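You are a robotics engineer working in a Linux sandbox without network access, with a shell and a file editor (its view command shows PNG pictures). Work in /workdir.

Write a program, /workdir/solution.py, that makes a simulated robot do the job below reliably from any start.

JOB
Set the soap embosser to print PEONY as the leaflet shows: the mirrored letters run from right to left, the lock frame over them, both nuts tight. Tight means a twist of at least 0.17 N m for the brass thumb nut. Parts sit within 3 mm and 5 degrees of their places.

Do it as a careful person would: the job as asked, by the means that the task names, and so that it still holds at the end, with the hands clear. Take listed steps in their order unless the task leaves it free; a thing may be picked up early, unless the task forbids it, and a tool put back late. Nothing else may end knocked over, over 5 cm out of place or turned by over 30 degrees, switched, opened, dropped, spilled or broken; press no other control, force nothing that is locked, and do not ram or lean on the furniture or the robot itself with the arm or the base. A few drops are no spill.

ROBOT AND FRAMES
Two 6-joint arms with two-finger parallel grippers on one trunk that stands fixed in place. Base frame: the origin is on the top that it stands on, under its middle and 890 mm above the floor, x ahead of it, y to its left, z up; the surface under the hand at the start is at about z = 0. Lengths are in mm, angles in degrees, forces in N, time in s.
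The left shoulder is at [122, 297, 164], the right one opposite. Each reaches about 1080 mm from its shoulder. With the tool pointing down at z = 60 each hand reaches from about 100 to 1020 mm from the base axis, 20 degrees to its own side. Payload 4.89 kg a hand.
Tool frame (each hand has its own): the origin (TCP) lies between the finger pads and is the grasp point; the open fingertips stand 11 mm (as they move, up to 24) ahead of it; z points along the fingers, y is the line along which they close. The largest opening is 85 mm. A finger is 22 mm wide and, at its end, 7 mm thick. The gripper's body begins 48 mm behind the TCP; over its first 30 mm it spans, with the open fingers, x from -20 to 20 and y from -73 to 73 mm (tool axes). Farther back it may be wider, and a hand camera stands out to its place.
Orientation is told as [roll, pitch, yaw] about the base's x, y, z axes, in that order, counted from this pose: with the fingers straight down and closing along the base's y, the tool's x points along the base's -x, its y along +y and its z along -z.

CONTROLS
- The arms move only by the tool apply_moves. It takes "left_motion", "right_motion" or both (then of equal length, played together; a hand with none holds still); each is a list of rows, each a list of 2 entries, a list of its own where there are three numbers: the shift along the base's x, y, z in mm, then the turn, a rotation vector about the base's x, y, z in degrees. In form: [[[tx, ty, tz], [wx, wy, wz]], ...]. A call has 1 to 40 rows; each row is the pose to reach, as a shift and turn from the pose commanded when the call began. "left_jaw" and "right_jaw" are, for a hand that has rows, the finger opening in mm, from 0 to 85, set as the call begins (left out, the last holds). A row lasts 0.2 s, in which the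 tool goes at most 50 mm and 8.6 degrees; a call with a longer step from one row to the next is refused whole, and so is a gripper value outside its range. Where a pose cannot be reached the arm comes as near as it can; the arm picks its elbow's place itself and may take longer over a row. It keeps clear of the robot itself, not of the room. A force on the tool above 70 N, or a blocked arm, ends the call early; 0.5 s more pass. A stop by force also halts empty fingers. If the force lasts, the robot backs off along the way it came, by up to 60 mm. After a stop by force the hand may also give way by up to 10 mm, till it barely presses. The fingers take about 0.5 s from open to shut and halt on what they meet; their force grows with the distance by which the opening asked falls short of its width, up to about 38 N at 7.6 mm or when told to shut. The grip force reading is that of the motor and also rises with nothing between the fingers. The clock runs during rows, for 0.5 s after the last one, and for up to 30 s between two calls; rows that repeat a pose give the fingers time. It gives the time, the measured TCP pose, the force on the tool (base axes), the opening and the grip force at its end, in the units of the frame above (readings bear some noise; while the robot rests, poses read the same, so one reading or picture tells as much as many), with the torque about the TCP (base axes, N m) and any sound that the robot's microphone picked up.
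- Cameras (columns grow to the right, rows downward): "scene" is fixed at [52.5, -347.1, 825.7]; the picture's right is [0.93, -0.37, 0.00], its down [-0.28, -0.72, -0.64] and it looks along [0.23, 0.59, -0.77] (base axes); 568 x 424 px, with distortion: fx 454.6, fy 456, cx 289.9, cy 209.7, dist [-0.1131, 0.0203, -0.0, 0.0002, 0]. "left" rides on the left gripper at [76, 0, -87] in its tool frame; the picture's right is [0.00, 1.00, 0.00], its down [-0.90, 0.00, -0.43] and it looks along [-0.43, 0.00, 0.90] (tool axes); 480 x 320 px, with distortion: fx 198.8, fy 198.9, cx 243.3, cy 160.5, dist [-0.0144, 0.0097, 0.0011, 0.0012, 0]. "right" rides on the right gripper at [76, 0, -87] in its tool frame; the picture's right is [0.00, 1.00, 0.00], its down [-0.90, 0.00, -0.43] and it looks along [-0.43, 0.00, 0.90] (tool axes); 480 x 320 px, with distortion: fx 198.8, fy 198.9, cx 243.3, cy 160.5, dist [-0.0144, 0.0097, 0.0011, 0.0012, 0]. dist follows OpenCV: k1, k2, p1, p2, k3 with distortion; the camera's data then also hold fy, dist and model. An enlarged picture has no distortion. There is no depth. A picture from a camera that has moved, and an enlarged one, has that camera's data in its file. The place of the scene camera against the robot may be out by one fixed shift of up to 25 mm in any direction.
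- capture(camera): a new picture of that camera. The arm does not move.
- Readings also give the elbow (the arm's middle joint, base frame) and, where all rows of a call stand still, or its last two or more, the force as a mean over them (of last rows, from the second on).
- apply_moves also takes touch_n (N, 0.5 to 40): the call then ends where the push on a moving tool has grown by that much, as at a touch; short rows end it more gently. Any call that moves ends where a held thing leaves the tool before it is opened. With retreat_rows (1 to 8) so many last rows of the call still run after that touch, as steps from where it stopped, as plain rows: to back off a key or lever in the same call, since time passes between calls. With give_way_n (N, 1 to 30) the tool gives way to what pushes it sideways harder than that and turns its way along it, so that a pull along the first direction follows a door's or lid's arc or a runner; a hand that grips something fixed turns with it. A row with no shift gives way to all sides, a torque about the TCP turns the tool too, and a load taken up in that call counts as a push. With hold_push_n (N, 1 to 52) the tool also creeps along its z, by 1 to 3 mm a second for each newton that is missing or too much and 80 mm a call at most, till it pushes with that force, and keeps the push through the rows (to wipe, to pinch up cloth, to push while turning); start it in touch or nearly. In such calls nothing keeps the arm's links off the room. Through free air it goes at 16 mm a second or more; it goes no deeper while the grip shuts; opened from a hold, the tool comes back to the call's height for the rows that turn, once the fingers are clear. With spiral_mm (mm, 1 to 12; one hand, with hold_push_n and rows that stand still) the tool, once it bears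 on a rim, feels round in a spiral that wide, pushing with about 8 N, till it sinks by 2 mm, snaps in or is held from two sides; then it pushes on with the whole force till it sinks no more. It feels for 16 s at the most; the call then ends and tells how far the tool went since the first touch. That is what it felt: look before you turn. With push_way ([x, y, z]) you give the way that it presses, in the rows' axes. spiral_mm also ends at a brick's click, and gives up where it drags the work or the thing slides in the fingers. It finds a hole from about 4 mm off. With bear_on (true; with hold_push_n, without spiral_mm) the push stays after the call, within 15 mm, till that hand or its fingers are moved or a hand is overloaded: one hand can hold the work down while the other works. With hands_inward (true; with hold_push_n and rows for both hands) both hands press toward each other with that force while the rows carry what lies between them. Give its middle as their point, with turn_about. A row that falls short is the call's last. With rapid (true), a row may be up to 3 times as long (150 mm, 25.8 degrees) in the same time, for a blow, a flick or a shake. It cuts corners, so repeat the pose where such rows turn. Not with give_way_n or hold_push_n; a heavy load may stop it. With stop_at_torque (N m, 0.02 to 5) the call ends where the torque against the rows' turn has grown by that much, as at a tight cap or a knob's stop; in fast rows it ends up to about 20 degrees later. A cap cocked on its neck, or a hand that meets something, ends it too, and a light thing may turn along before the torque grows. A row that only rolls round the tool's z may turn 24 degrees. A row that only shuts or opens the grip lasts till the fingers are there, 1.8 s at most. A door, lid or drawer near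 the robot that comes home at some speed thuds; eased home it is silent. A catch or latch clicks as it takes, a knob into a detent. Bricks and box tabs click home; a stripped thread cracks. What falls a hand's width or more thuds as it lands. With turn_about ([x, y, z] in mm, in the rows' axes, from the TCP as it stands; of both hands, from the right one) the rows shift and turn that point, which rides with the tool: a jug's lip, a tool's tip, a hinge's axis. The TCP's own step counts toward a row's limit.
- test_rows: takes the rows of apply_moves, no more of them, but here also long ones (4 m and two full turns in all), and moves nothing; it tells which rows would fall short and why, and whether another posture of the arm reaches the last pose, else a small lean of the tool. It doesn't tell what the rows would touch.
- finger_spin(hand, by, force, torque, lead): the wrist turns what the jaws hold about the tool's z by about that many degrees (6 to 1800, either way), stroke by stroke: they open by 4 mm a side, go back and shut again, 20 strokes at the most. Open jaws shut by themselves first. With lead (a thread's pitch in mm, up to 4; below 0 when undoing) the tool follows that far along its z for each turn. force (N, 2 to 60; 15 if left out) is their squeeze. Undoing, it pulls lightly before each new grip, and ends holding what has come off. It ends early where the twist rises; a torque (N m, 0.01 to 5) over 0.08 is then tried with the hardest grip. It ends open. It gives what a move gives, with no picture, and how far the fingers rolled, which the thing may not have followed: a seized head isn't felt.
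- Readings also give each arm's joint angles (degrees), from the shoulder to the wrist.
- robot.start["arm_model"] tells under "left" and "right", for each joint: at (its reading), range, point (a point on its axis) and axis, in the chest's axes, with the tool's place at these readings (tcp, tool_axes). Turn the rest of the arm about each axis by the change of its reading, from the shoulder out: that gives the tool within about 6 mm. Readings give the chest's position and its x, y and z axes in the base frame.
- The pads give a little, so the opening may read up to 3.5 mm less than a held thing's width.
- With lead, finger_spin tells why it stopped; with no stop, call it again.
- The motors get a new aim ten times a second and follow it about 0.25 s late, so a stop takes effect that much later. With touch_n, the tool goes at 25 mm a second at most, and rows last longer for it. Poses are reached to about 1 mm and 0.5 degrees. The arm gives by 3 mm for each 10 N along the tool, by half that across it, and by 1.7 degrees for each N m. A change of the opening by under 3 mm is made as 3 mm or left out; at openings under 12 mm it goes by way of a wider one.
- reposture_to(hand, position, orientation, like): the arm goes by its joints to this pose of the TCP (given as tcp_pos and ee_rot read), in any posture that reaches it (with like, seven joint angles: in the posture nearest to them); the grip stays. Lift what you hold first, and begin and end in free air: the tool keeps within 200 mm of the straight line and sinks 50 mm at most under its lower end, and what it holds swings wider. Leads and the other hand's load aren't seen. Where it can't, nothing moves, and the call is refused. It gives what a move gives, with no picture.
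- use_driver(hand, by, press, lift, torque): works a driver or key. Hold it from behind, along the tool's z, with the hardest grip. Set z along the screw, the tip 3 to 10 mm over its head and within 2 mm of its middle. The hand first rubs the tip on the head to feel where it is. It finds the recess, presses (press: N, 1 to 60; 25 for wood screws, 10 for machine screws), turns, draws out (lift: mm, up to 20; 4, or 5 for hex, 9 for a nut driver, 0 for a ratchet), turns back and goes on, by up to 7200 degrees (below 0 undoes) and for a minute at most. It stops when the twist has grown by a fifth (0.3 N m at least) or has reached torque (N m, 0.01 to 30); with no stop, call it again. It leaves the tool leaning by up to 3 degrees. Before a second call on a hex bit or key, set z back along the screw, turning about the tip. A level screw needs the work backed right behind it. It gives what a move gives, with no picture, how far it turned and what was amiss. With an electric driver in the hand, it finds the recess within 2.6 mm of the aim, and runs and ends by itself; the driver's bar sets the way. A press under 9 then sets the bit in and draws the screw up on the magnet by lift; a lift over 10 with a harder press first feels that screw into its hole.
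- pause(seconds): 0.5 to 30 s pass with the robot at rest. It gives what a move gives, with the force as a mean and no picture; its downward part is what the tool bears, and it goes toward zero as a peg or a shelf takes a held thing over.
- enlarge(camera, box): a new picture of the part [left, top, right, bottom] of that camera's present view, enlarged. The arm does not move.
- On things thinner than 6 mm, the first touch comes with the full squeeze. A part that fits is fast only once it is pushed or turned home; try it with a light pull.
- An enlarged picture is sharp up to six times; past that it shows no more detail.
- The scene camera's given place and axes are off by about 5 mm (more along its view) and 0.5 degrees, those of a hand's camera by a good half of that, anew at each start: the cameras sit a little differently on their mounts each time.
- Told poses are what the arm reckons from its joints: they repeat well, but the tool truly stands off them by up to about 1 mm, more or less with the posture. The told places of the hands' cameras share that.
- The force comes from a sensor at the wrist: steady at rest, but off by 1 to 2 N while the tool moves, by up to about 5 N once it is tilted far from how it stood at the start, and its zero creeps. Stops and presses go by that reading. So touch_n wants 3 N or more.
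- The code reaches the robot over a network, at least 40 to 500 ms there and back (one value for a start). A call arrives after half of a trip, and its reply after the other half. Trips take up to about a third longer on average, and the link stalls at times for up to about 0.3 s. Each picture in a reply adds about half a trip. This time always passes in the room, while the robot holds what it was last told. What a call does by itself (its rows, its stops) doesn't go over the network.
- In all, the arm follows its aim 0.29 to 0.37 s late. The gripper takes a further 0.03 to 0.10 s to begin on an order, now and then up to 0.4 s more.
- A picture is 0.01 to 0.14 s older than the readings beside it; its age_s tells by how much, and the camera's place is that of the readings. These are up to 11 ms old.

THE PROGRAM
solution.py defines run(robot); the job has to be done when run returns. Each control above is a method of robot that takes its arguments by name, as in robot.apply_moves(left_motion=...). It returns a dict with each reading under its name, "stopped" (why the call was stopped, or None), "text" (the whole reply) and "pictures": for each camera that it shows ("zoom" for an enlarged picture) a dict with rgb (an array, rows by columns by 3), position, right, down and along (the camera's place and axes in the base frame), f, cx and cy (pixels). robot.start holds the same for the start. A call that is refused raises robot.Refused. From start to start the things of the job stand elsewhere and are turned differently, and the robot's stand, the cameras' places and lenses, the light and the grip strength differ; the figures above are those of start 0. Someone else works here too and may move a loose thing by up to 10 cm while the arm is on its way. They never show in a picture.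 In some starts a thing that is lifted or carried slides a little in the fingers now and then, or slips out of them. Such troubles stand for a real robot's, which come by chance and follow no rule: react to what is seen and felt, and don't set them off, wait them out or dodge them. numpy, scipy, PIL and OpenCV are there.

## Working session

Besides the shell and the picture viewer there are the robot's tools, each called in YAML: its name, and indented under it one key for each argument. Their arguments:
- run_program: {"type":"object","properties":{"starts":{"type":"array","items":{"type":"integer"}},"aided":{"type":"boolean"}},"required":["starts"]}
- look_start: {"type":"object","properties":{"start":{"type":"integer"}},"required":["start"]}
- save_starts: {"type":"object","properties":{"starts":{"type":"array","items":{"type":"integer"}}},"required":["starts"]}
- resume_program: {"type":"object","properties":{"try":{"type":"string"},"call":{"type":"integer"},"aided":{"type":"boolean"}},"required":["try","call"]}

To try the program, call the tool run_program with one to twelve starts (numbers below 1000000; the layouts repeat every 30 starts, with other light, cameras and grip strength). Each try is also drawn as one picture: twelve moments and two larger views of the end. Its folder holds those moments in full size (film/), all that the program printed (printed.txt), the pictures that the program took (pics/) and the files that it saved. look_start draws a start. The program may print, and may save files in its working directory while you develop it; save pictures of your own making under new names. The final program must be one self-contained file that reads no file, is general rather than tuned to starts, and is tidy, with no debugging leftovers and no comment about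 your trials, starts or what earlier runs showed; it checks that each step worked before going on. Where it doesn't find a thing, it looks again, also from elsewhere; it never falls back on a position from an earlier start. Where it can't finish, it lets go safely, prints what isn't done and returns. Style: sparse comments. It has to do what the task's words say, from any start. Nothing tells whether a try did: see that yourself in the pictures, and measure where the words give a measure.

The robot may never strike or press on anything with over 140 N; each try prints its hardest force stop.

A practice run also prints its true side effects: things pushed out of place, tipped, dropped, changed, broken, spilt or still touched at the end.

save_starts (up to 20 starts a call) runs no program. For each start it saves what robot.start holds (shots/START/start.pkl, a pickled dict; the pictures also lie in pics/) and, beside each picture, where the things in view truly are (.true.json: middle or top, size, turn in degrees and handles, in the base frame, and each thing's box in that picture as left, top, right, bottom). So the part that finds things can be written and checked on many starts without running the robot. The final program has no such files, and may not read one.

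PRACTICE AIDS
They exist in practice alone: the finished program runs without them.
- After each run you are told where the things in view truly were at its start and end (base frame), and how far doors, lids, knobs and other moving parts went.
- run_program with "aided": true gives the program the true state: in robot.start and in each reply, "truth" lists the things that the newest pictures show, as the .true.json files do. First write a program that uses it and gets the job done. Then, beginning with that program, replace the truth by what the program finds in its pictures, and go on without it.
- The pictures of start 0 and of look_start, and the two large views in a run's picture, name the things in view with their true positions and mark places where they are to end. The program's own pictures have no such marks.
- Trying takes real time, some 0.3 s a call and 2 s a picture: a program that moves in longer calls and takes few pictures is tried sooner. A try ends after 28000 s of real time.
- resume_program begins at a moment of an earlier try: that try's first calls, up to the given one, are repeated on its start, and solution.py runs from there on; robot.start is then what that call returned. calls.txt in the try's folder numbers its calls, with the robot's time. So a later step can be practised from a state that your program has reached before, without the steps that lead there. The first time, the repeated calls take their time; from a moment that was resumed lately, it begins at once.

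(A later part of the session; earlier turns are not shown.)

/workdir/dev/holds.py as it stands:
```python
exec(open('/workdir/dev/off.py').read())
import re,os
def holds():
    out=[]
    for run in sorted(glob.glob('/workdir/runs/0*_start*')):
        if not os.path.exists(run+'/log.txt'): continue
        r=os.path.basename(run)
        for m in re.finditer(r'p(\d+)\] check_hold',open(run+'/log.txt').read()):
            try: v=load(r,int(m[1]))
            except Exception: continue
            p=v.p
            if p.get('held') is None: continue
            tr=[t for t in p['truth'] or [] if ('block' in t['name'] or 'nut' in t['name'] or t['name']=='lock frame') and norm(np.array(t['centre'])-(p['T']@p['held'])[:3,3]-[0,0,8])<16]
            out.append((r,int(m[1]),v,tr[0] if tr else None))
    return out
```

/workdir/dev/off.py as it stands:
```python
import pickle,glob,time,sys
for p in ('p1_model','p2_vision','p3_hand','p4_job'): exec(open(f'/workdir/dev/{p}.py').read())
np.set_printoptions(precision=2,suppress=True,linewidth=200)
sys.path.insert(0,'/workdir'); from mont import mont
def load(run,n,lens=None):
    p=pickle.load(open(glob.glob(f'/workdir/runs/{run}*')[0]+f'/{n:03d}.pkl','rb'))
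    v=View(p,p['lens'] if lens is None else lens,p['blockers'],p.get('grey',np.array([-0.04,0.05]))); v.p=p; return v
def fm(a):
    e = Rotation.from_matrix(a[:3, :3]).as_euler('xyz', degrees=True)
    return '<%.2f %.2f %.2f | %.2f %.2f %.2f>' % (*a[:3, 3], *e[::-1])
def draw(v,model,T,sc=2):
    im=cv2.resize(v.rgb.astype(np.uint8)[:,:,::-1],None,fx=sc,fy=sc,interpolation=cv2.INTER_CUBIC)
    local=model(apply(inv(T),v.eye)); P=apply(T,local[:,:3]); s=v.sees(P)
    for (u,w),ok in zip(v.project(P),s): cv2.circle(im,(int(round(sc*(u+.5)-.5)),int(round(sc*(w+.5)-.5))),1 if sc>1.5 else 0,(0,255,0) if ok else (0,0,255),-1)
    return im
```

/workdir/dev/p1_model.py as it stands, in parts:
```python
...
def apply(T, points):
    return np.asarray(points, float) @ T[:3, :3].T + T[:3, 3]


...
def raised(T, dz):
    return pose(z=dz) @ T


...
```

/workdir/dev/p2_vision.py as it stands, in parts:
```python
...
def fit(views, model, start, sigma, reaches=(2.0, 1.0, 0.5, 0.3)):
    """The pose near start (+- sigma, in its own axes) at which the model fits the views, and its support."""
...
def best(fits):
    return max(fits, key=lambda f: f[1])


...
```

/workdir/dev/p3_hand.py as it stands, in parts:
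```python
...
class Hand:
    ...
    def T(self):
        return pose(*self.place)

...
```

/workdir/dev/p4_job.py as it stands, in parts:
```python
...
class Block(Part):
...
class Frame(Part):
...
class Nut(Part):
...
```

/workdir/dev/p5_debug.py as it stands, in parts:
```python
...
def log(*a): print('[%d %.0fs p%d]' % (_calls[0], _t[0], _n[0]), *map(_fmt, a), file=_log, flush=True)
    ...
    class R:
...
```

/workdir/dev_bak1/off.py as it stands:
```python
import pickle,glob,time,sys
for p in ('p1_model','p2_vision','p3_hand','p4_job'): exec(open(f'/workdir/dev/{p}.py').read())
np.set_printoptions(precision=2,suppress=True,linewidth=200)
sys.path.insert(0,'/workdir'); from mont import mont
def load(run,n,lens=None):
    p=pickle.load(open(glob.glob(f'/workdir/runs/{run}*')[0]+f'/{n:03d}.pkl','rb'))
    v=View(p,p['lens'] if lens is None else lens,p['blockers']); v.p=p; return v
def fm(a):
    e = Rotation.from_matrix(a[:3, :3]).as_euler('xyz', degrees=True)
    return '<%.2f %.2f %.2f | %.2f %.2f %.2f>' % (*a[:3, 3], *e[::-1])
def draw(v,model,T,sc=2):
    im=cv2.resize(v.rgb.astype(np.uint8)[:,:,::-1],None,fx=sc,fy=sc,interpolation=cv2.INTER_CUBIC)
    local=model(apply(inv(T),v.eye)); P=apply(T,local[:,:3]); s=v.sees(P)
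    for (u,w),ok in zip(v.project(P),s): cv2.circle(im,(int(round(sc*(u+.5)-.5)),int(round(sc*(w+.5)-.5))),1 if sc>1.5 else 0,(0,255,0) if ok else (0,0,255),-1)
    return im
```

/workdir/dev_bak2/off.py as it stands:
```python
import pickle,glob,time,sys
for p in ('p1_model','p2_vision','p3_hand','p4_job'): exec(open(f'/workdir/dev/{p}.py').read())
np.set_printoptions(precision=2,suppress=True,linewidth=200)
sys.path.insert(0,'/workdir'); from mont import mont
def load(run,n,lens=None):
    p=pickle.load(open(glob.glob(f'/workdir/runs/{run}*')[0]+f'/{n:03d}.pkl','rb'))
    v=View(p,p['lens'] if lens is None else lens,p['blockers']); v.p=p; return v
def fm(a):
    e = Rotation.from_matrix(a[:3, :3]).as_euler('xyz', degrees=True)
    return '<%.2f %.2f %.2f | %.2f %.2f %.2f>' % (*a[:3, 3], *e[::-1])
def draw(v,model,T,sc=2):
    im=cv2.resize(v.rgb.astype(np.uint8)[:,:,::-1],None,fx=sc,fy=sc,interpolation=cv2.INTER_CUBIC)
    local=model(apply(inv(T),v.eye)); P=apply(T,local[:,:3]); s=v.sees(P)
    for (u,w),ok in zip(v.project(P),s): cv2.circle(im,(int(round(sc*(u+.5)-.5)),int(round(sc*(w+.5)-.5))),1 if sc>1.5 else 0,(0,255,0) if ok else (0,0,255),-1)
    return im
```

```bash
cd /workdir && cat > /tmp/a.py <<'E'
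exec(open('/workdir/dev/holds.py').read())
H=[h for h in holds() if h[0]>='025']; R=[]
def which(r,n):
    L=open(f'/workdir/runs/{r}/log.txt').read(); i=L.index(f'p{n}] check_hold')
    m=re.findall(r'(?:identify|find|found) (letter (\w)|lock frame|nut)',L[:i])
    return m[-1] if m else None
for r,n,v,t in H:
    p=v.p; w=which(r,n)
    if p['gap']>35: part=Frame()
    elif p['gap']>22: part=Nut(1)
    elif w and w[1]: part=Block(w[1])
    else: continue
    E_=p['T']@p['held']
    A,sa=fit([v],part.model,E_,(1,0.5,0.05,part.droop,part.droop,0.7),(1.5,0.8,0.4,0.3))
    fs=[fit([v],part.model,raised(E_,-dz),(0.1,0.4,1.5,part.droop,part.droop,0.5),(1.5,0.8,0.4,0.3)) for dz in (0,2,4,6,8)]
    B,sb=best(fs)
    d=lambda T: apply(inv(p['T']),T[:3,3])-p['held'][:3,3]
    tr=None if t is None else apply(inv(p['T']),t['centre'])-apply(p['held'],[0,0,part.top/2])
    R.append((r,n,part.name,d(A),sa,d(B),sb,tr,[round(s,2) for _,s in fs]))
pickle.dump(R,open('/tmp/R.pkl','wb'))
for k in ('letter','lock','nut'):
    g=[x for x in R if x[2].startswith(k)]; good=[x for x in g if x[4]>0.8 and abs(x[5][2])<1.5]
    print(k,len(g),len(good),'A mean',np.mean([x[3] for x in good],0),'std',np.std([x[3] for x in good],0),'max',np.abs([x[3] for x in good]).max(0),'B support pct',np.percentile([x[6] for x in g],[0,10,50]))
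for x in R:
    if x[6]<0.7 or abs(x[5][2])>1.3 or abs(x[3][0])>1.0: print(x[0][:3],x[0][9:],x[1],x[2][-6:],x[3][:2].round(1),'%.2f |'%x[4],x[5][1:].round(1),'%.2f'%x[6],'' if x[7] is None else x[7].round(1))
E
python /tmp/a.py
```

```text
letter 67 32 A mean [0.   0.   0.01] std [0.7  0.57 0.01] max [1.3  1.11 0.02] B support pct [0.25 0.56 0.78]
lock 8 1 A mean [-0.16 -0.57 -0.  ] std [0. 0. 0.] max [0.16 0.57 0.  ] B support pct [0.14 0.27 0.49]
nut 23 20 A mean [ 0.03 -0.27  0.  ] std [0.31 0.47 0.01] max [0.52 1.05 0.01] B support pct [0.58 0.78 0.91]
025 0 16 tter P [-1.3  1.1] 0.90 | [ 1.1 -1.4] 0.57 
025 1 16 tter P [-1.1  0.7] 0.90 | [ 0.7 -1.1] 0.62 
025 1 23 tter E [-1.5  0.5] 0.89 | [ 0.3 -2.8] 0.53 
025 1 30 tter O [-1.7  0.4] 0.77 | [ 0.4 -1.9] 0.71 
025 1 41 tter N [-0.9  0.5] 0.63 | [ 0.6 -1. ] 0.58 
025 1 48 tter Y [-0.9  0.9] 0.56 | [ 0.9 -0.9] 0.61 
025 1 55  frame [-1.2  0.7] 0.93 | [ 0.5 -1.8] 0.48 
025 1 62  P end [-1.3 -1.2] 0.94 | [-0.8 -2.5] 0.69 
025 2 17 tter P [-1. -1.] 0.78 | [-0.9 -1.6] 0.90 
025 2 44 tter N [0.  1.4] 0.25 | [-0.8 -2.7] 0.88 
025 2 58  frame [ 0.7 -0.5] 0.37 | [-0.3 -4.1] 0.46 
025 2 102  P end [-1.2 -0.8] 0.94 | [-0.6 -2.2] 0.86 
025 4 52 tter Y [-0.6 -0.1] 0.69 | [-0.2 -0.7] 0.69 
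026 1 15 tter P [-1.3  0.2] 0.28 | [ 0.2 -4.3] 0.28 [-0.3  0.4 -0.3]
027 0 16 tter P [-1.3  1. ] 0.83 | [ 1.  -1.4] 0.65 
027 0 29 tter E [0.  0.1] 0.65 | [-0.1 -0.4] 0.59 
027 0 36 tter O [1.1 0. ] 0.96 | [0.  1.4] 0.84 
027 0 43 tter N [-1.2  0.7] 0.62 | [-0.6 -2.5] 0.62 
027 0 50 tter Y [ 1.5 -1.1] 0.93 | [-0.7  2.3] 0.53 
027 0 57  frame [-1.4  1. ] 0.94 | [ 0.6 -3.1] 0.33 
027 0 64  P end [-1.7 -0.7] 0.94 | [-0.4 -2.4] 0.58 
027 2 24 tter E [ 1.  -0.7] 0.92 | [-0.8  1.3] 0.94 
027 2 64 tter N [ 0.9 -0.6] 0.68 | [-0.4  1.2] 0.68 
027 2 78  frame [-0.6 -0.5] 0.58 | [-0.4 -0.7] 0.50 
027 2 90  P end [-0.5 -0.7] 0.94 | [-0.6 -1.3] 0.91 
027 3 16 tter P [-0.1  0.3] 0.23 | [ 0.4 -2.9] 0.88 
027 3 23 tter E [ 1.6 -0. ] 0.83 | [0.  1.7] 0.78 
027 3 39 tter N [0.3 0.3] 0.63 | [0.3 0.4] 0.61 
027 3 46 tter Y [1.  0.5] 0.69 | [0.6 1.4] 0.67 
027 3 53  frame [ 1.1 -0.3] 0.71 | [ 0.2 -5. ] 0.14 
029 1 17 tter P [ 1.7 -0.4] 0.78 | [-0.3  2.5] 0.71 [ 0.1  0.  -0.1]
030 10 29 tter P [-0.9 -0.9] 0.95 | [-0.7 -2. ] 0.65 [-0.8  0.   0.5]
030 8 50 tter N [-0.3 -1.4] 0.33 | [-0.7 -5.5] 0.36 [ 2.2  0.4 -0.4]
030 9 29 tter P [-0.7  0.1] 0.23 | [ 0.1 -0.8] 0.25 [ 1.1 -0.6 -0.2]
030 9 36 tter E [1.1 0.3] 0.95 | [0.3 1.4] 0.97 [-0.2  0.   0.1]
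030 9 78 tter N [-0.1 -0.8] 0.24 | [-0.9 -4.7] 0.74 [-1.3  0.  -3.1]
031 12 23 tter E [-1.3 -0.8] 0.86 | [-0.4 -5.7] 0.64 [0.2 0.5 0.1]
031 12 30 tter O [0.5 0.7] 0.45 | [0.7 0.9] 0.28 [ 0.9 -0.5  0.5]
031 13 60 tter P [-0.8  0.3] 0.80 | [ 0.3 -0.8] 0.69 [ 0.  -0.   0.3]
031 13 82 tter N [-1.  1.] 0.69 | [ 0.8 -1.5] 0.69 [-0.8  0.2 -1.6]
031 13 89 tter Y [ 0.5 -0.5] 0.20 | [-0.8 -3.9] 0.95 [-0.8 -0.5 -3.2]
031 14 17 tter P [-0.1 -0.7] 0.46 | [-0.7 -0.2] 0.46 [0.6 0.1 0.5]
031 15 16 tter P [-1.1  0.7] 0.27 | [ 0.6 -3.9] 0.94 [-0.6  0.3 -4.9]
031 15 59 tter O [-1. -1.] 0.92 | [-0.7 -2.6] 0.69 [-1.3  0.6 -0.4]
031 15 73 tter N [ 0.6 -0.1] 0.63 | [-0.1  0.8] 0.65 [-1.4 -0.6  0.5]
031 16 16 tter P [ 1.2 -0.5] 0.94 | [-0.6  1.5] 0.94 [ 1.5  0.5 -0. ]
031 16 58 tter N [-0.1 -1.9] 0.22 | [-0.5  1. ] 0.62 [ 0.8 -0.  -0.3]
```

```bash
cd /workdir; ls; wc -l dev/p*.py; cat dev/p1_model.py dev/p3_hand.py
```

```text
build.py
dev
dev_bak1
dev_bak2
lay.py
mont.py
pics
runs
shots
solution.py
start0
  275 dev/p1_model.py
  271 dev/p2_vision.py
  158 dev/p3_hand.py
  612 dev/p4_job.py
   63 dev/p5_debug.py
 1379 total
"""Sets the soap embosser to PEONY: letters into the pockets, lock frame over them, both nuts tight.

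Every part is located by fitting its edges to enlarged pictures of the hand cameras. A part's frame has
its origin in the middle of its underside. A hand's frame has z up and the camera on its -x side.
"""
import re
from collections import Counter
from functools import lru_cache
from itertools import product

import cv2
import numpy as np
from numpy.linalg import inv, norm
from scipy.ndimage import gaussian_filter1d, maximum_filter
from scipy.spatial.transform import Rotation

WORD = "PEONY"

BASE_TOP, POCKET_FLOOR, PITCH = 20.0, 14.0, 17.0
STUD_X, STUD_TOP, THREAD = 78.1, 36.3, 1.0
BOARD_TOP, RAIL_TOP = 8.0, 15.0
BLOCK_X, BODY_Y, FOOT_Y = 6.84, 9.56, 13.05
FOOT_TOP, BODY_TOP, LETTER_TOP, STROKE, CAP = 7.0, 24.2, 26.35, 0.94, 0.6
FRAME_TOP, FRAME_SEAT = 8.0, 21.0
NUT_TOP, COLLAR_TOP, NUT_RADIUS = 15.0, 4.5, 12.5
BLOCK_TINT = (0.11, -0.19)

# Strokes of the mirrored letters, in halves of a letter's width and height.
STROKES = {
    "P": [[(1, -1), (1, 1), (-.5, 1), (-1, .7), (-1, .2), (-.5, -.1), (1, -.1)]],
    "E": [[(-1, 1), (1, 1), (1, -1), (-1, -1)], [(1, 0), (-.5, 0)]],
    "O": [[(.5, 1), (-.5, 1), (-1, .6), (-1, -.6), (-.5, -1), (.5, -1), (1, -.6), (1, .6), (.5, 1)]],
    "N": [[(-1, 1), (-1, -1), (1, 1), (1, -1)]],
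    "Y": [[(-1, 1), (0, 0), (1, 1)], [(0, 0), (0, -1)]],
    "T": [[(-1, 1), (1, 1)], [(0, 1), (0, -1)]],
    "L": [[(1, 1), (1, -1), (-1, -1)]],
    "M": [[(-1, -1), (-1, 1), (0, -.1), (1, 1), (1, -1)]],
}
SAME_UPSIDE_DOWN = "ON"


# ---------------------------------------------------------------- geometry

def wrap(angle, period=360):
    return (angle + period / 2) % period - period / 2


def pose(x=0.0, y=0.0, z=0.0, yaw=0.0, pitch=0.0, roll=0.0):
    T = np.eye(4)
    T[:3, :3] = Rotation.from_euler("xyz", [roll, pitch, yaw], degrees=True).as_matrix()
    T[:3, 3] = x, y, z
    return T


def nudge(step):
    T = np.eye(4)
    T[:3, :3] = cv2.Rodrigues(np.radians(step[3:6]))[0]
    T[:3, 3] = step[:3]
    return T


def apply(T, points):
    return np.asarray(points, float) @ T[:3, :3].T + T[:3, 3]


def yaw_of(T):
    return np.degrees(np.arctan2(T[1, 0] - T[0, 1], T[0, 0] + T[1, 1]))


def apart(A, B):
    """Distance and angle between two poses."""
    D = inv(A) @ B
    return norm(D[:3, 3]), np.degrees(Rotation.from_matrix(D[:3, :3]).magnitude())


def raised(T, dz):
    return pose(z=dz) @ T


def box(T, low, high):
    return inv(T), np.array(low, float), np.array(high, float)


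def hidden(eye, points, boxes):
    """Which points lie behind one of the boxes, seen from the eye."""
    out = np.zeros(points.shape[:-1], bool)
    for into, low, high in boxes:
        start = apply(into, eye)
        ray = apply(into, points) - start + 1e-9
        a, b = (low - start) / ray, (high - start) / ray
        enter, leave = np.minimum(a, b).max(-1), np.maximum(a, b).min(-1)
        out |= (enter < leave) & (enter < 1) & (leave > 0)
    return out


# ---------------------------------------------------------------- edge models
# An edge sample is a row: point, tangent, outward direction, and the sign of the outward
# change of brightness (0 where it may be either).

def line(a, b, outward, sign, step, trim=0.0):
    a, b = np.array(a, float), np.array(b, float)
    length = norm(b - a)
    along = (b - a) / length
    s = np.linspace(trim, length - trim, max(2, int(length / step)))
    return np.c_[a + s[:, None] * along, np.tile([*along, *outward, sign], (len(s), 1))]


def rectangle(x, z, half_x, half_y, sign, step, trim):
    sides = []
    for k in (-1, 1):
        sides.append(line([x - half_x, k * half_y, z], [x + half_x, k * half_y, z], [0, k, 0], sign, step, trim))
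        sides.append(line([x + k * half_x, -half_y, z], [x + k * half_x, half_y, z], [k, 0, 0], sign, step, trim))
    return np.vstack(sides)


def ring(x, z, radius, sign, count):
    a = np.arange(count) * 2 * np.pi / count
    c, s, o = np.cos(a), np.sin(a), np.zeros(count)
    return np.c_[x + radius * c, radius * s, o + z, -s, c, o, c, s, o, o + sign]


def facing(edges, eye):
    return ((eye - edges[:, :3]) * edges[:, 6:9]).sum(1) > 0


def moved(T, edges):
    R = T[:3, :3].T
    return np.c_[apply(T, edges[:, :3]), edges[:, 3:6] @ R, edges[:, 6:9] @ R, edges[:, 9]]


@lru_cache(None)
def strokes(letter):
    paths = [np.array(path) * [4.33, 6.86] for path in STROKES[letter]]
    return [(a, b) for path in paths for a, b in zip(path, path[1:])]


def stroke_distance(letter, xy):
    out = np.inf
    for a, b in strokes(letter):
        s = np.clip((xy - a) @ (b - a) / ((b - a) @ (b - a)), 0, 1)
        out = np.minimum(out, norm(xy - a - s[..., None] * (b - a), axis=-1))
    return out


@lru_cache(None)
def letter_outline(letter):
    sides = []
    for a, b in strokes(letter):
        along = (b - a) / norm(b - a)
        across = np.array([-along[1], along[0]])
        for n in (across, -across):
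            sides.append(line([*(a + STROKE * n), 0], [*(b + STROKE * n), 0], [*n, 0], 1, 0.6, 0.2))
        for end, n in ((a - CAP * along, -along), (b + CAP * along, along)):
            sides.append(line([*(end - 0.4 * across), 0], [*(end + 0.4 * across), 0], [*n, 0], 1, 0.25))
    return np.vstack(sides)


def letter_edges(letter, eye):
    """The outline of the raised letter; it is darker than the block's top."""
    edges = letter_outline(letter).copy()
    if eye[2] < LETTER_TOP + 20:
        return edges[:0]
    edges[:, 2] = np.where(facing(edges, eye), BODY_TOP, LETTER_TOP)
    beside = edges[:, :3] + 0.6 * edges[:, 6:9]
    ray = (eye - beside) / (eye - beside)[:, 2:]
    keep = np.ones(len(edges), bool)
    for z in np.linspace(LETTER_TOP, BODY_TOP, 4):
        xy = (beside + ray * (z - beside[:, 2:]))[:, :2]
        keep &= stroke_distance(letter, xy) > STROKE + 0.4
    inside = ([BLOCK_X, BODY_Y] - abs(xy)).min(1)
    edges[inside < 0, 9] = 0
    return edges[keep & ((inside > 0.5) | (inside < -0.7))]


BLOCK_BOXES = (([-BLOCK_X, -BODY_Y, FOOT_TOP], [BLOCK_X, BODY_Y, BODY_TOP]),
               ([-BLOCK_X, -FOOT_Y, 0.75], [BLOCK_X, FOOT_Y, FOOT_TOP]))


def block_boxes(T):
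    return [box(T, [-BLOCK_X, -BODY_Y, 0], [BLOCK_X, BODY_Y, LETTER_TOP]), box(T, *BLOCK_BOXES[1])]


def block_outline(eye, rounding=0.7):
    """The outline of a block's body and foot against what lies behind them."""
    axes, sides = np.eye(3), []
    for low, high in BLOCK_BOXES:
        middle, half = np.add(high, low) / 2, np.subtract(high, low) / 2
        for a, i, j in ((0, 1, 2), (1, 2, 0), (2, 0, 1)):
            for u, v in ((1, 1), (1, -1), (-1, 1), (-1, -1)):
                core = middle + u * axes[i] * (half[i] - rounding) + v * axes[j] * (half[j] - rounding)
                sight = eye - core
                if (u * sight[i] > 0) == (v * sight[j] > 0):
                    continue
                n = np.cross(axes[a], sight)
                n *= np.sign(u * n[i] + v * n[j]) / norm(n)
                ends = [core + rounding * n + k * half[a] * axes[a] for k in (-1, 1)]
                sides.append(line(*ends, n, 0, 0.7, 1.4))
    edges = np.vstack(sides)
    beside = edges[:, :3] + 0.7 * edges[:, 6:9]
    own = [box(np.eye(4), *b) for b in BLOCK_BOXES] + [box(np.eye(4), [-6.2, -8.2, 9], [6.2, 8.2, LETTER_TOP])]
    return edges[~hidden(eye, eye + 2 * (beside - eye), own)]


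def block_model(letter):
    return lambda eye: np.vstack([letter_edges(letter, eye), block_outline(eye)])


FRAME_EDGES = np.vstack([rectangle(0, FRAME_TOP, 92, 19.7, 0, 2, 2), rectangle(0, FRAME_TOP, 42, 10.7, 1, 1.5, 1.5),
                         ring(-STUD_X, FRAME_TOP, 3.9, 1, 24), ring(STUD_X, FRAME_TOP, 3.9, 1, 24)])
NUT_EDGES = np.vstack([ring(0, NUT_TOP, 11.75, 0, 64), ring(0, NUT_TOP, 3.33, 1, 32)])
BASE_EDGES = rectangle(0, BASE_TOP, 100, 35, 0, 2.5, 3)


def frame_model(eye):
    return FRAME_EDGES


def nut_model(eye):
    return NUT_EDGES


def nut_outline(eye):
    """The rims and flanks of a nut's knurled disc and collar, seen from any side."""
    sides = []
    for low, high, radius in ((COLLAR_TOP, NUT_TOP, 12.0), (0, COLLAR_TOP, 7.3)):
        for z, open_face in ((low, eye[2] < low), (high, eye[2] > high)):
            rim = ring(0, z, radius, 0, int(5 * radius))
            sides.append(rim[facing(rim, eye) | open_face])
        if norm(eye[:2]) > 2 * radius:
            for k in (-1, 1):
                a = np.arctan2(eye[1], eye[0]) + k * np.arccos(radius / norm(eye[:2]))
                n = np.array([np.cos(a), np.sin(a), 0])
                sides.append(line(radius * n + [0, 0, low], radius * n + [0, 0, high], n, 0, 0.7, 0.7))
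    sides += [ring(0, z, 3.33, 1, 24) for z in (0, NUT_TOP) if (eye[2] - z) * (z - 1) > 0.4 * norm(eye) * abs(z - 1)]
    edges = np.vstack(sides)
    own = [box(pose(yaw=a), [-r, -0.41 * r, low], [r, 0.41 * r, high]) for a in (0, 45, 90, 135)
           for low, high, r in ((COLLAR_TOP + 0.2, NUT_TOP - 0.2, 11), (0.2, COLLAR_TOP, 6.6))]
    return edges[~hidden(eye, edges[:, :3], own)]


def frame_boxes(T):
    return [box(T, [-92.5, y, 0], [92.5, y + 10.3, FRAME_TOP]) for y in (-20.4, 10.1)] + \
           [box(T, [x, -20.4, 0], [x + 51, 20.4, FRAME_TOP]) for x in (-92.5, 41.5)]


def nut_boxes(T):
    return [box(T @ pose(yaw=a), [-12.5, -5.5, 0], [12.5, 5.5, NUT_TOP]) for a in (0, 45, 90, 135)]


def pocket(letter):
    return pose(x=(2 - WORD.index(letter)) * PITCH, z=POCKET_FLOOR)


class Assembly:
    """What has been put on the base so far, and how that looks."""

    def __init__(self):
        self.letters, self.frame, self.nuts = [], None, []

    def boxes(self, T):
        out = [b for c in self.letters for b in block_boxes(T @ pocket(c))]
        out += [] if self.frame is None else frame_boxes(T @ self.frame)
        return out + [b for nut in self.nuts for b in nut_boxes(T @ raised(nut.seat, nut.height))]

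    def model(self, eye):
        lower = rectangle(0, 0.4, 100, 35, 0, 5, 3)
        edges = [BASE_EDGES, lower[facing(lower, eye)]] + [ring(k * STUD_X, STUD_TOP, 2.0, 0, 24) for k in (-1, 1)]
        edges += [rectangle(pocket(c)[0, 3], BASE_TOP, 7.97, 14.18, 1, 1.5, 1.0)
                  for c in WORD if c not in self.letters]
        if self.frame is not None:
            edges.append(moved(self.frame, rectangle(0, FRAME_TOP + 0.05, 92, 19.7, 0, 4, 2)))
        edges = np.vstack(edges)
        edges = [edges[~hidden(eye, edges[:, :3], self.boxes(np.eye(4)))]]
        edges += [moved(pocket(c), letter_edges(c, eye - pocket(c)[:3, 3]))[::5] for c in self.letters]
        return np.vstack(edges)

# ---------------------------------------------------------------- motion

WRIST_RANGE, WRIST_OFFSET = 168, 134
NEAREST, ROOMY, FARTHEST, ACROSS = 165, 260, 930, 280


class Trouble(Exception):
    """A step did not work out."""


class Hand:
    """One arm. A place is x, y, z, yaw, pitch, roll, with the yaw counted on as the wrist turns."""

    def __init__(self, robot, side, readings):
        self.robot, self.side, self.readings = robot, side, readings
        self.sign = 1 if side == "left" else -1
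        self.axis = np.add(robot.start["arm_model"][side]["point"][0], robot.start["chest position"])[:2]
        self.lens, self.grey, self.calibrated, self.parked = np.zeros(9), np.zeros(2), False, False
        self.part, self.held = None, None
        self.whole = View(robot.start["pictures"][side], self.lens, [])
        self.camera = inv(self.T) @ self.whole.told

    def call(self, control, **arguments):
        reply = getattr(self.robot, control)(**arguments)
        self.readings.update(reply)
        return reply

    def reading(self, name):
        return self.readings[f"{self.side}_{name}"]

    @property
    def gap(self):
        return self.reading("finger_gap")

    @property
    def place(self):
        roll, pitch, yaw = self.reading("ee_rot")
        joints = self.reading("joint angles")
        turned = self.sign * (joints[6] - joints[0])
        return np.r_[self.reading("tcp_pos"), turned + wrap(yaw - turned), pitch, roll]

    @property
    def T(self):
        return pose(*self.place)

    def easy_yaw(self, xy):
        """The yaw at which the wrist is in the middle of its range."""
        x, y = xy - self.axis
        return np.degrees(np.arctan2(y, x) + self.sign * np.arcsin(min(1, WRIST_OFFSET / np.hypot(x, y))))

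    def place_of(self, T):
        roll, pitch, yaw = Rotation.from_matrix(T[:3, :3]).as_euler("xyz", degrees=True)
        easy = self.easy_yaw(T[:2, 3])
        return np.r_[T[:3, 3], easy + wrap(yaw - easy), pitch, roll]

    def strain(self, T):
        """How awkward a pose is; over 100 where it is out of range."""
        twist = abs(wrap(yaw_of(T) - self.easy_yaw(T[:2, 3])))
        distance = norm(T[:2, 3] - self.axis)
        out = twist > WRIST_RANGE or not NEAREST < distance < FARTHEST or self.sign * T[1, 3] < -ACROSS
        overhang = max(0, apply(T, [[-95, 0, 0], [0, -70, 0], [0, 70, 0]])[:, 0].max() - 410)
        stretch = max(0, distance - 750, ROOMY - distance)
        return 100 * out + (twist / WRIST_RANGE) ** 4 + overhang / 20 + stretch / 100

    def path(self, goals, step, turn, ease=False):
        places = [self.place]
        for goal in map(self.place_of, goals):
            start = places[-1]
            length = max(norm((goal - start)[:3]) / step, norm((goal - start)[3:]) / turn)
            s = np.linspace(0, 1, int(length * (1.5 if ease else 1)) + 2)[1:, None]
            part = start + (3 * s ** 2 - 2 * s ** 3 if ease else s) * (goal - start)
            least = min(norm(start[:2] - self.axis), norm(goal[:2] - self.axis), ROOMY)
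            out = part[:, :2] - self.axis
            part[:, :2] = self.axis + out * np.maximum(1, least / norm(out, axis=1))[:, None]
            places += list(part)
        return places[1:]

    def rows(self, places):
        T = self.T
        turns = [Rotation.from_matrix(pose(*p)[:3, :3] @ T[:3, :3].T).as_rotvec(degrees=True) for p in places]
        return {f"{self.side}_motion": [[(p[:3] - T[:3, 3]).tolist(), w.tolist()] for p, w in zip(places, turns)]}

    def reaches(self, *goals):
        try:
            return "would fall short" not in self.robot.test_rows(**self.rows(self.path(goals, 250, 70)))["text"]
        except self.robot.Refused:
            return False

    def play(self, places, jaw=None, **options):
        """Moves through the places; tells whether something stopped the move."""
        if jaw is not None:
            options[f"{self.side}_jaw"] = jaw
        self.parked = False
        for first in range(0, len(places), 40):
            batch = places[first:first + 40]
            stopped = self.call("apply_moves", **self.rows(batch), **options)["stopped"]
            if self.part and self.gap < self.part.width / 2:
                self.part = None
                raise Trouble("it slipped out of the fingers")
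            if stopped or norm(self.place[:3] - batch[-1][:3]) > 8:
                return True
        return False

    def move(self, *goals, jaw=None):
        if self.play(self.path(goals, 42, 7.5, ease=True), jaw):
            raise Trouble(f"the {self.side} arm did not get there: {self.readings['stopped']}")

    def feel(self, goal, step, force=5.0):
        """Moves slowly; tells whether it touched something."""
        return self.play(self.path([goal], step, 1.0), touch_n=force)

    def grip(self, jaw):
        self.play([self.place] * 4, jaw)

    def rise(self, height):
        if self.place[2] < height - 2:
            self.move(raised(self.T, height - self.place[2]))

    def lift(self, height):
        """Raises the held part's underside to that height."""
        self.rise(self.place[2] + height - (self.T @ self.held)[2, 3])

    def travel(self, goal, height, jaw=None):
        """Goes to goal, never across lower than height."""
        self.rise(height)
        self.move(raised(goal, max(0, height - goal[2, 3])), *([goal] if goal[2, 3] < height else []), jaw=jaw)

    def square_up(self, goal, slack):
        """Turns too small for the wrist to follow are made by turning away and back."""
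        for _ in range(3):
            miss = wrap(yaw_of(goal) - yaw_of(self.T))
            if abs(miss) < slack:
                break
            if abs(miss) < 1.2:
                self.move(self.T @ pose(yaw=-np.sign(miss) * 1.5))
            self.move(goal)

    def park(self):
        if not self.parked:
            self.rise(120)
            x, y, z = self.place[:3]
            y = self.sign * max(self.sign * y, -100)
            self.move(pose(min(x, 360), y, max(z, 340), self.place[3]) if x < 400 else pose(x, y, max(z, 340)),
                      pose(400, self.sign * 286, 400), pose(330, self.sign * 250, 640))
            self.parked = True

    def look(self, T, half_x, half_y, top=0.0):
        """An enlarged picture of the box of that size standing on T."""
        corners = [[x * half_x, y * half_y, z] for x in (-1, 1) for y in (-1, 1) for z in (0, top)]
        q = apply(inv(self.T @ self.camera @ nudge(self.lens)), apply(T, corners))
        size = np.array(self.whole.rgb.shape[1::-1])
        uv = np.clip(self.whole.centre + self.whole.f * q[:, :2] / np.maximum(q[:, 2:], 1), 0, size)
        half = size / 2 * np.clip((np.ptp(uv, axis=0) / size).max(), 1 / 6, 1)
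        middle = np.clip((uv.min(0) + uv.max(0)) / 2, half, size - half)
        area = np.r_[middle - half, middle + half].round().astype(int).tolist()
        picture = self.call("enlarge", camera=self.side, box=area)["pictures"]["zoom"]
        return View(picture, self.lens, finger_boxes(self.T, self.gap), self.grey)
```

```bash
cd /workdir; cat dev/p2_vision.py
```

```text
# ---------------------------------------------------------------- vision

def fingertip(gap):
    """How far the fingertips stand below the TCP."""
    return np.interp(gap, [0, 19, 25, 40, 60, 85], [24.3, 24.2, 24.0, 22.7, 19.0, 11.0])


def finger_boxes(T, gap):
    tip, inner = -fingertip(gap), gap / 2 - 0.9
    out = [box(T, [-22, -75, 38], [22, 75, 120])]
    for side in (T, T @ pose(yaw=180)):
        out += [box(side, [-8.5, inner - 0.4, tip - 0.5], [8.5, inner + 9, tip + 8]),
                box(side, [-11.5, inner - 0.4, tip + 6], [11.5, inner + 10, 40]),
                box(side, [-14, inner + 3, tip + 11], [14, inner + 21, 40]),
                box(side, [-20, inner + 3, 12], [20, 75, 40])]
    return out


class View:
    """An enlarged picture. The lens corrections are: shift, turn, focal length and centre (both in %)."""

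    def __init__(self, picture, lens, blockers, grey=0.0):
        self.rgb = picture["rgb"].astype(np.float32)
        self.told = np.eye(4)
        axes = np.array([picture["right"], picture["down"], picture["along"]]).T
        self.told[:3, :3] = Rotation.from_matrix(axes).as_matrix()
        self.told[:3, 3] = picture["position"]
        self.f = picture["f"]
        self.centre = np.array([picture["cx"], picture["cy"]]) - 0.5
        self.lens, self.blockers, self.grey = lens, blockers, grey

    @property
    def eye(self):
        return apply(self.told, self.lens[:3])

    def project(self, points, lens=None):
        lens = self.lens if lens is None else lens
        q = apply(inv(self.told @ nudge(lens)), points)
        return self.centre + self.f * ((1 + lens[6] / 100) * q[..., :2] / np.maximum(q[..., 2:], 1) + lens[7:] / 100)

    def sees(self, points, margin=3):
        uv = self.project(points)
        inside = ((uv >= margin) & (uv < np.array(self.rgb.shape[1::-1]) - margin)).all(-1)
        return inside & ~hidden(self.eye, points, self.blockers)

    def sample(self, uv):
        uv = uv.astype(np.float32)
        return cv2.remap(self.rgb, uv[..., 0], uv[..., 1], cv2.INTER_LINEAR, borderMode=cv2.BORDER_REPLICATE)

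    def flatten(self, T, half_x, half_y, res):
        """The picture laid onto the xy plane of T (columns along x): colours, points, and what is in view."""
        x, y = np.meshgrid(*[np.arange(-int(h / res), int(h / res) + 1) * res for h in (half_x, half_y)])
        points = apply(T, np.dstack([x, y, 0 * x]))
        blur = 0.4 * res * self.f / norm(T[:3, 3] - self.eye)
        uv = self.project(points).astype(np.float32)
        rgb = cv2.GaussianBlur(self.rgb, (0, 0), blur) if blur > 0.6 else self.rgb
        flat = cv2.remap(rgb, uv[..., 0], uv[..., 1], cv2.INTER_LINEAR, borderMode=cv2.BORDER_REPLICATE)
        return flat, points, self.sees(points)

    def tint(self, T, half_x, half_y):
        """The logarithms of red and blue against green in an area, less those of the base's grey."""
        colour = np.log(np.median(self.flatten(T, half_x, half_y, 1.0)[0], axis=(0, 1)) + 3)
        return colour[[0, 2]] - colour[1] - self.grey

    def trace(self, model, T, reach):
        """For each visible sample of the model, the strongest edge within reach (mm) across it."""
        local = model(apply(inv(T), self.eye))
        local = local[self.sees(apply(T, local[:, :3]))]
        if len(local) == 0:
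            return None
        edges = moved(T, local)
        uv = self.project(edges[:, :3])
        along = self.project(edges[:, :3] + 0.1 * edges[:, 3:6]) - uv
        along /= norm(along, axis=1)[:, None] + 1e-9
        across = np.c_[-along[:, 1], along[:, 0]]
        outward = self.project(edges[:, :3] + 0.1 * edges[:, 6:9]) - uv
        across *= np.where((outward * across).sum(1) < 0, -1, 1)[:, None]
        scale = self.f / norm(edges[:, :3] - self.eye, axis=1)
        width = np.maximum(reach * scale, 1.5)[:, None]
        s = np.arange(-np.ceil(width.max()) - 3, np.ceil(width.max()) + 3.1, 0.5)
        profile = sum(self.sample(uv[:, None] + s[None, :, None] * across[:, None] + k * along[:, None])
                      for k in (-1.5, 0, 1.5)) / 3
        slope = 2 * gaussian_filter1d(profile, 1.8, axis=1, order=1)
        sign = local[:, 9:]
        strength = np.where(sign == 0, norm(slope, axis=2) / 3 ** 0.5, sign * slope.mean(2))
        peak = (strength >= np.roll(strength, 1, 1)) & (strength > np.roll(strength, -1, 1)) & (abs(s) <= width)
        merit = np.where(peak, np.sqrt(np.maximum(strength, 0)) * np.exp(-0.5 * (s / width) ** 2), 0)
        k, rows = merit.argmax(1).clip(1, len(s) - 2), np.arange(len(uv))
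        a, b, c = strength[rows, k - 1], strength[rows, k], strength[rows, k + 1]
        offset = s[k] + 0.25 * np.clip((a - c) / (a - 2 * b + c - 1e-9), -1, 1)
        found = (merit.max(1) > 0) & (b > 0.8 + 0.012 * profile[rows, k].mean(1))
        return Trace(self, local[:, :3], uv + offset[:, None] * across, across, 0.3 + 0.05 * scale, scale, found)


class Trace:
    """Edges found in one view, each paired with its point of the model."""

    def __init__(self, view, points, uv, across, noise, scale, found):
        self.view, self.directions = view, across.T @ across
        self.points, self.uv, self.across = points[found], uv[found], across[found]
        self.noise, self.scale = noise[found], scale[found]

    def misses(self, T, lens=None):
        return ((self.view.project(apply(T, self.points), lens) - self.uv) * self.across).sum(1) / self.noise


def adjust(misses, x, sigma, spread):
    """Robust least squares on the misses, with the prior x = 0 +- sigma."""
    for _ in range(4):
        r = misses(x)
        J = np.array([misses(x + 1e-3 * e) - r for e in np.eye(len(x))]).T / 1e-3
        w = 0.15 / (1 + (r / spread) ** 2)
        x = x - np.linalg.solve(J.T @ (w[:, None] * J) + np.diag(sigma ** -2), J.T @ (w * r) + x / sigma ** 2)
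    return x


def support(traces, T):
    """The share of the visible model that has an edge where it belongs, in the direction where that is least."""
    shares = []
    for t in traces:
        good = t.across[abs(t.misses(T)) * t.noise < 0.6 + 0.25 * t.scale]
        shares.append(np.linalg.eigvals(np.linalg.solve(t.directions + 2 * np.eye(2), good.T @ good)).real.min())
    return np.mean(shares)


def fit(views, model, start, sigma, reaches=(2.0, 1.0, 0.5, 0.3)):
    """The pose near start (+- sigma, in its own axes) at which the model fits the views, and its support."""
    x, sigma = np.zeros(6), np.array(sigma, float)
    for reach in reaches:
        traces = [t for t in (v.trace(model, start @ nudge(x), reach) for v in views) if t]
        if sum(len(t.uv) for t in traces) < 12:
            return start, 0.0
        spread = np.concatenate([np.maximum(1, 0.35 * reach * t.scale / t.noise) for t in traces])
        x = adjust(lambda y: np.concatenate([t.misses(start @ nudge(y)) for t in traces]), x, sigma, spread)
    return start @ nudge(x), support(traces, start @ nudge(x))


def best(fits):
    return max(fits, key=lambda f: f[1])


def fit_base(view, model, guess, sigma):
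    """The base has many parallel edges, so the fit is begun from several places."""
    rough, _ = fit([view], model, guess, sigma, (6, 3, 1.5))
    starts = [rough @ pose(x=x) for x in (0, -PITCH, PITCH)] + [guess]
    found = best(fit([view], model, T, sigma, (2, 1.2, 0.7, 0.4)) for T in starts)
    if found[1] < 0.55:
        starts = [guess @ pose(x, y) for x in (-6, 0, 6) for y in (-6, 0, 6)]
        found = best([found] + [fit([view], model, T, sigma, (3, 1.5, 0.8, 0.4)) for T in starts])
    return found


def calibrate(views, model, start):
    """The camera's corrections and the base's pose, from views of the base at several turns and heights."""
    sigma = np.array([5, 5, 0.01, 0.05, 0.05, 3, 3, 3, 5, 0.5, 0.5, 0.5, 1.0, 0.5, 0.5])
    x = np.r_[np.zeros(6), views[0].lens]
    poses = [fit_base(v, model, start, (5, 5, 6, 0.3, 0.3, 2))[0] for v in views]
    for reach in (1.5, 1.5, 0.8, 0.5, 0.3):
        traces = [t for t in (v.trace(model, T, reach) for v, T in zip(views, poses)) if t]
        if len(traces) < len(views):
            return views[0].lens, start, 0.0
        spread = np.concatenate([np.maximum(1, reach * t.scale / t.noise / 2) for t in traces])
        for factor in (5, 1):
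            x = adjust(lambda y: np.concatenate([t.misses(start @ nudge(y), y[6:]) for t in traces]),
                       x, sigma, factor * spread)
        poses = [start @ nudge(x)] * len(views)
        for v in views:
            v.lens = x[6:]
    return x[6:], poses[0], support(traces, poses[0])


def peaks(score, size, count, least):
    rows, cols = np.nonzero((score == maximum_filter(score, size)) & (score > least))
    order = np.argsort(-score[rows, cols])[:count]
    return list(zip(rows[order], cols[order]))


def edge_field(view, T, half, res, floor):
    """Edges on the xy plane of T as complex numbers of length up to 1 and twice their angle; and the points."""
    flat, points, seen = view.flatten(T, *half, res)
    flat = cv2.GaussianBlur(flat, (0, 0), 0.7)
    gradient = cv2.Sobel(flat, cv2.CV_32F, 1, 0) / 8 + 1j * cv2.Sobel(flat, cv2.CV_32F, 0, 1) / 8
    field = (gradient ** 2).mean(2) / ((abs(gradient) ** 2).mean(2) + (1.5 + floor * flat.mean(2)) ** 2)
    return (field * cv2.erode(seen.astype(np.uint8), np.ones((3, 3)))).astype(np.complex64), points


def search(view, edges, centre, half, res, yaws, count=3):
    """Likely poses of a level part: its edges, all at one height, matched by direction over an area."""
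    top = np.median(edges[:, 2])
    edges = edges[abs(edges[:, 2] - top) < 1]
    field, points = edge_field(view, raised(pose(*centre), top), half, res, 0.02)
    weight = 1 / ((edges[:, 6:8] @ edges[:, 6:8].T) ** 2).sum(1) / 2
    radius = int(norm(edges[:, :2], axis=1).max() / res) + 2
    top_score, top_yaw = np.full(field.shape, -1.0), np.zeros(field.shape)
    for yaw in yaws:
        turned = moved(pose(yaw=yaw), edges)
        kernel = np.zeros((2 * radius + 1,) * 2, np.complex64)
        cols, rows = (np.round(turned[:, :2] / res).astype(int) + radius).T
        np.add.at(kernel, (rows, cols), weight * (turned[:, 6] + 1j * turned[:, 7]) ** 2)
        score = sum(cv2.filter2D(part(field).copy(), -1, part(kernel).copy(), borderType=cv2.BORDER_CONSTANT)
                    for part in (np.real, np.imag))
        top_yaw[score > top_score] = yaw
        top_score = np.maximum(top_score, score)
    return [pose(*points[p][:2], centre[2], top_yaw[p]) for p in peaks(top_score, int(12 / res), count, 0.1)]


def ink(rgb):
    """Two measures of a letter's paint: dark, and purple."""
    r, g, b = np.moveaxis(rgb, -1, 0)
    return [-g, (r + b - 2 * g) / (r + g + b + 30)]


def paint_share(view, T, half_x, half_y):
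    return (ink(view.flatten(T, half_x, half_y, 0.5)[0])[1] > 0.16).mean()


def brass(rgb):
    return ((rgb[..., 1] - rgb[..., 2]) / (rgb.sum(-1) + 30) > 0.14).astype(np.float32)


@lru_cache(None)
def letter_template(letter):
    xy = np.dstack(np.meshgrid(np.arange(-12, 13) * 0.5, np.arange(-18, 19) * 0.5))
    return np.clip((STROKE + 0.7 - stroke_distance(letter, xy)) / 1.0, 0, 1).astype(np.float32)


def read_letter(view, centre):
    """The letter that shows best on an upright block near centre: (score, letter, pose)."""
    flat, _, _ = view.flatten(raised(pose(*centre), (BODY_TOP + LETTER_TOP) / 2), 20, 20, 0.5)
    channels, found = np.dstack(ink(flat)), (-1.0, None, None)
    for yaw in range(0, 360, 6):
        R = pose(yaw=yaw)[:2, :2]
        turned = cv2.warpAffine(channels, np.c_[R, 40 - R @ [22, 28]], (45, 57), None,
                                cv2.INTER_LINEAR | cv2.WARP_INVERSE_MAP)
        for letter in STROKES:
            score = sum(cv2.matchTemplate(turned[..., k].copy(), letter_template(letter), cv2.TM_CCOEFF_NORMED)
                        for k in (0, 1)) / 2
            _, top, _, at = cv2.minMaxLoc(score)
            if top > found[0]:
                found = top, letter, pose(*centre, yaw) @ pose(*(np.array(at) - 10) * 0.5)
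    return found


def spot_letters(view, centre, half):
    """All upright blocks in an area: a list of (score, letter, pose)."""
    flat, points, seen = view.flatten(raised(pose(*centre), BODY_TOP), *half, 0.7)
    dark, purple = ink(cv2.GaussianBlur(flat, (0, 0), 0.7))
    disc = cv2.getStructuringElement(cv2.MORPH_ELLIPSE, (9, 9))
    pale = cv2.morphologyEx(-dark, cv2.MORPH_CLOSE, disc)
    lines = (pale + dark) / (pale + 20) * cv2.morphologyEx(purple, cv2.MORPH_TOPHAT, disc) * seen
    score = cv2.GaussianBlur(lines, (0, 0), 7)
    found = [read_letter(view, [*points[p][:2], centre[2]]) for p in peaks(score, 15, 20, 0.1 * score.max())]
    return sorted([f for f in found if f[0] > 0.55], key=lambda f: -f[0])


def spot_things(view, centre, half):
    """Places with edges in all directions, as a small thing has, other than upright blocks."""
    field, points = edge_field(view, raised(pose(*centre), 10), half, 1.0, 0.04)
    total, a, b = (cv2.GaussianBlur(part(field).copy(), (0, 0), 11) for part in (np.abs, np.real, np.imag))
    upright = [c for score, _, T in spot_letters(view, centre, half) if score > 0.72 for c in block_boxes(T)]
    places = [points[p] for p in peaks(total - np.hypot(a, b), 17, 16, 0.09)]
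    return [pose(*p[:2], centre[2]) for p in places if not hidden(view.eye, 2 * p[None] - view.eye, upright)[0]]


def clutter(view, centre, half, res):
    """A map of the edges in an area, and its points. What is out of view counts half."""
    flat, points, seen = view.flatten(pose(*centre), *half, res)
    flat = cv2.GaussianBlur(flat, (0, 0), 0.7)
    slope = norm(np.dstack(np.gradient(flat, axis=(0, 1))), axis=2) / (flat.mean(2) + 20)
    return np.where(seen, np.clip(slope / 0.1 - 0.5, 0, 1), 0.5), points
```

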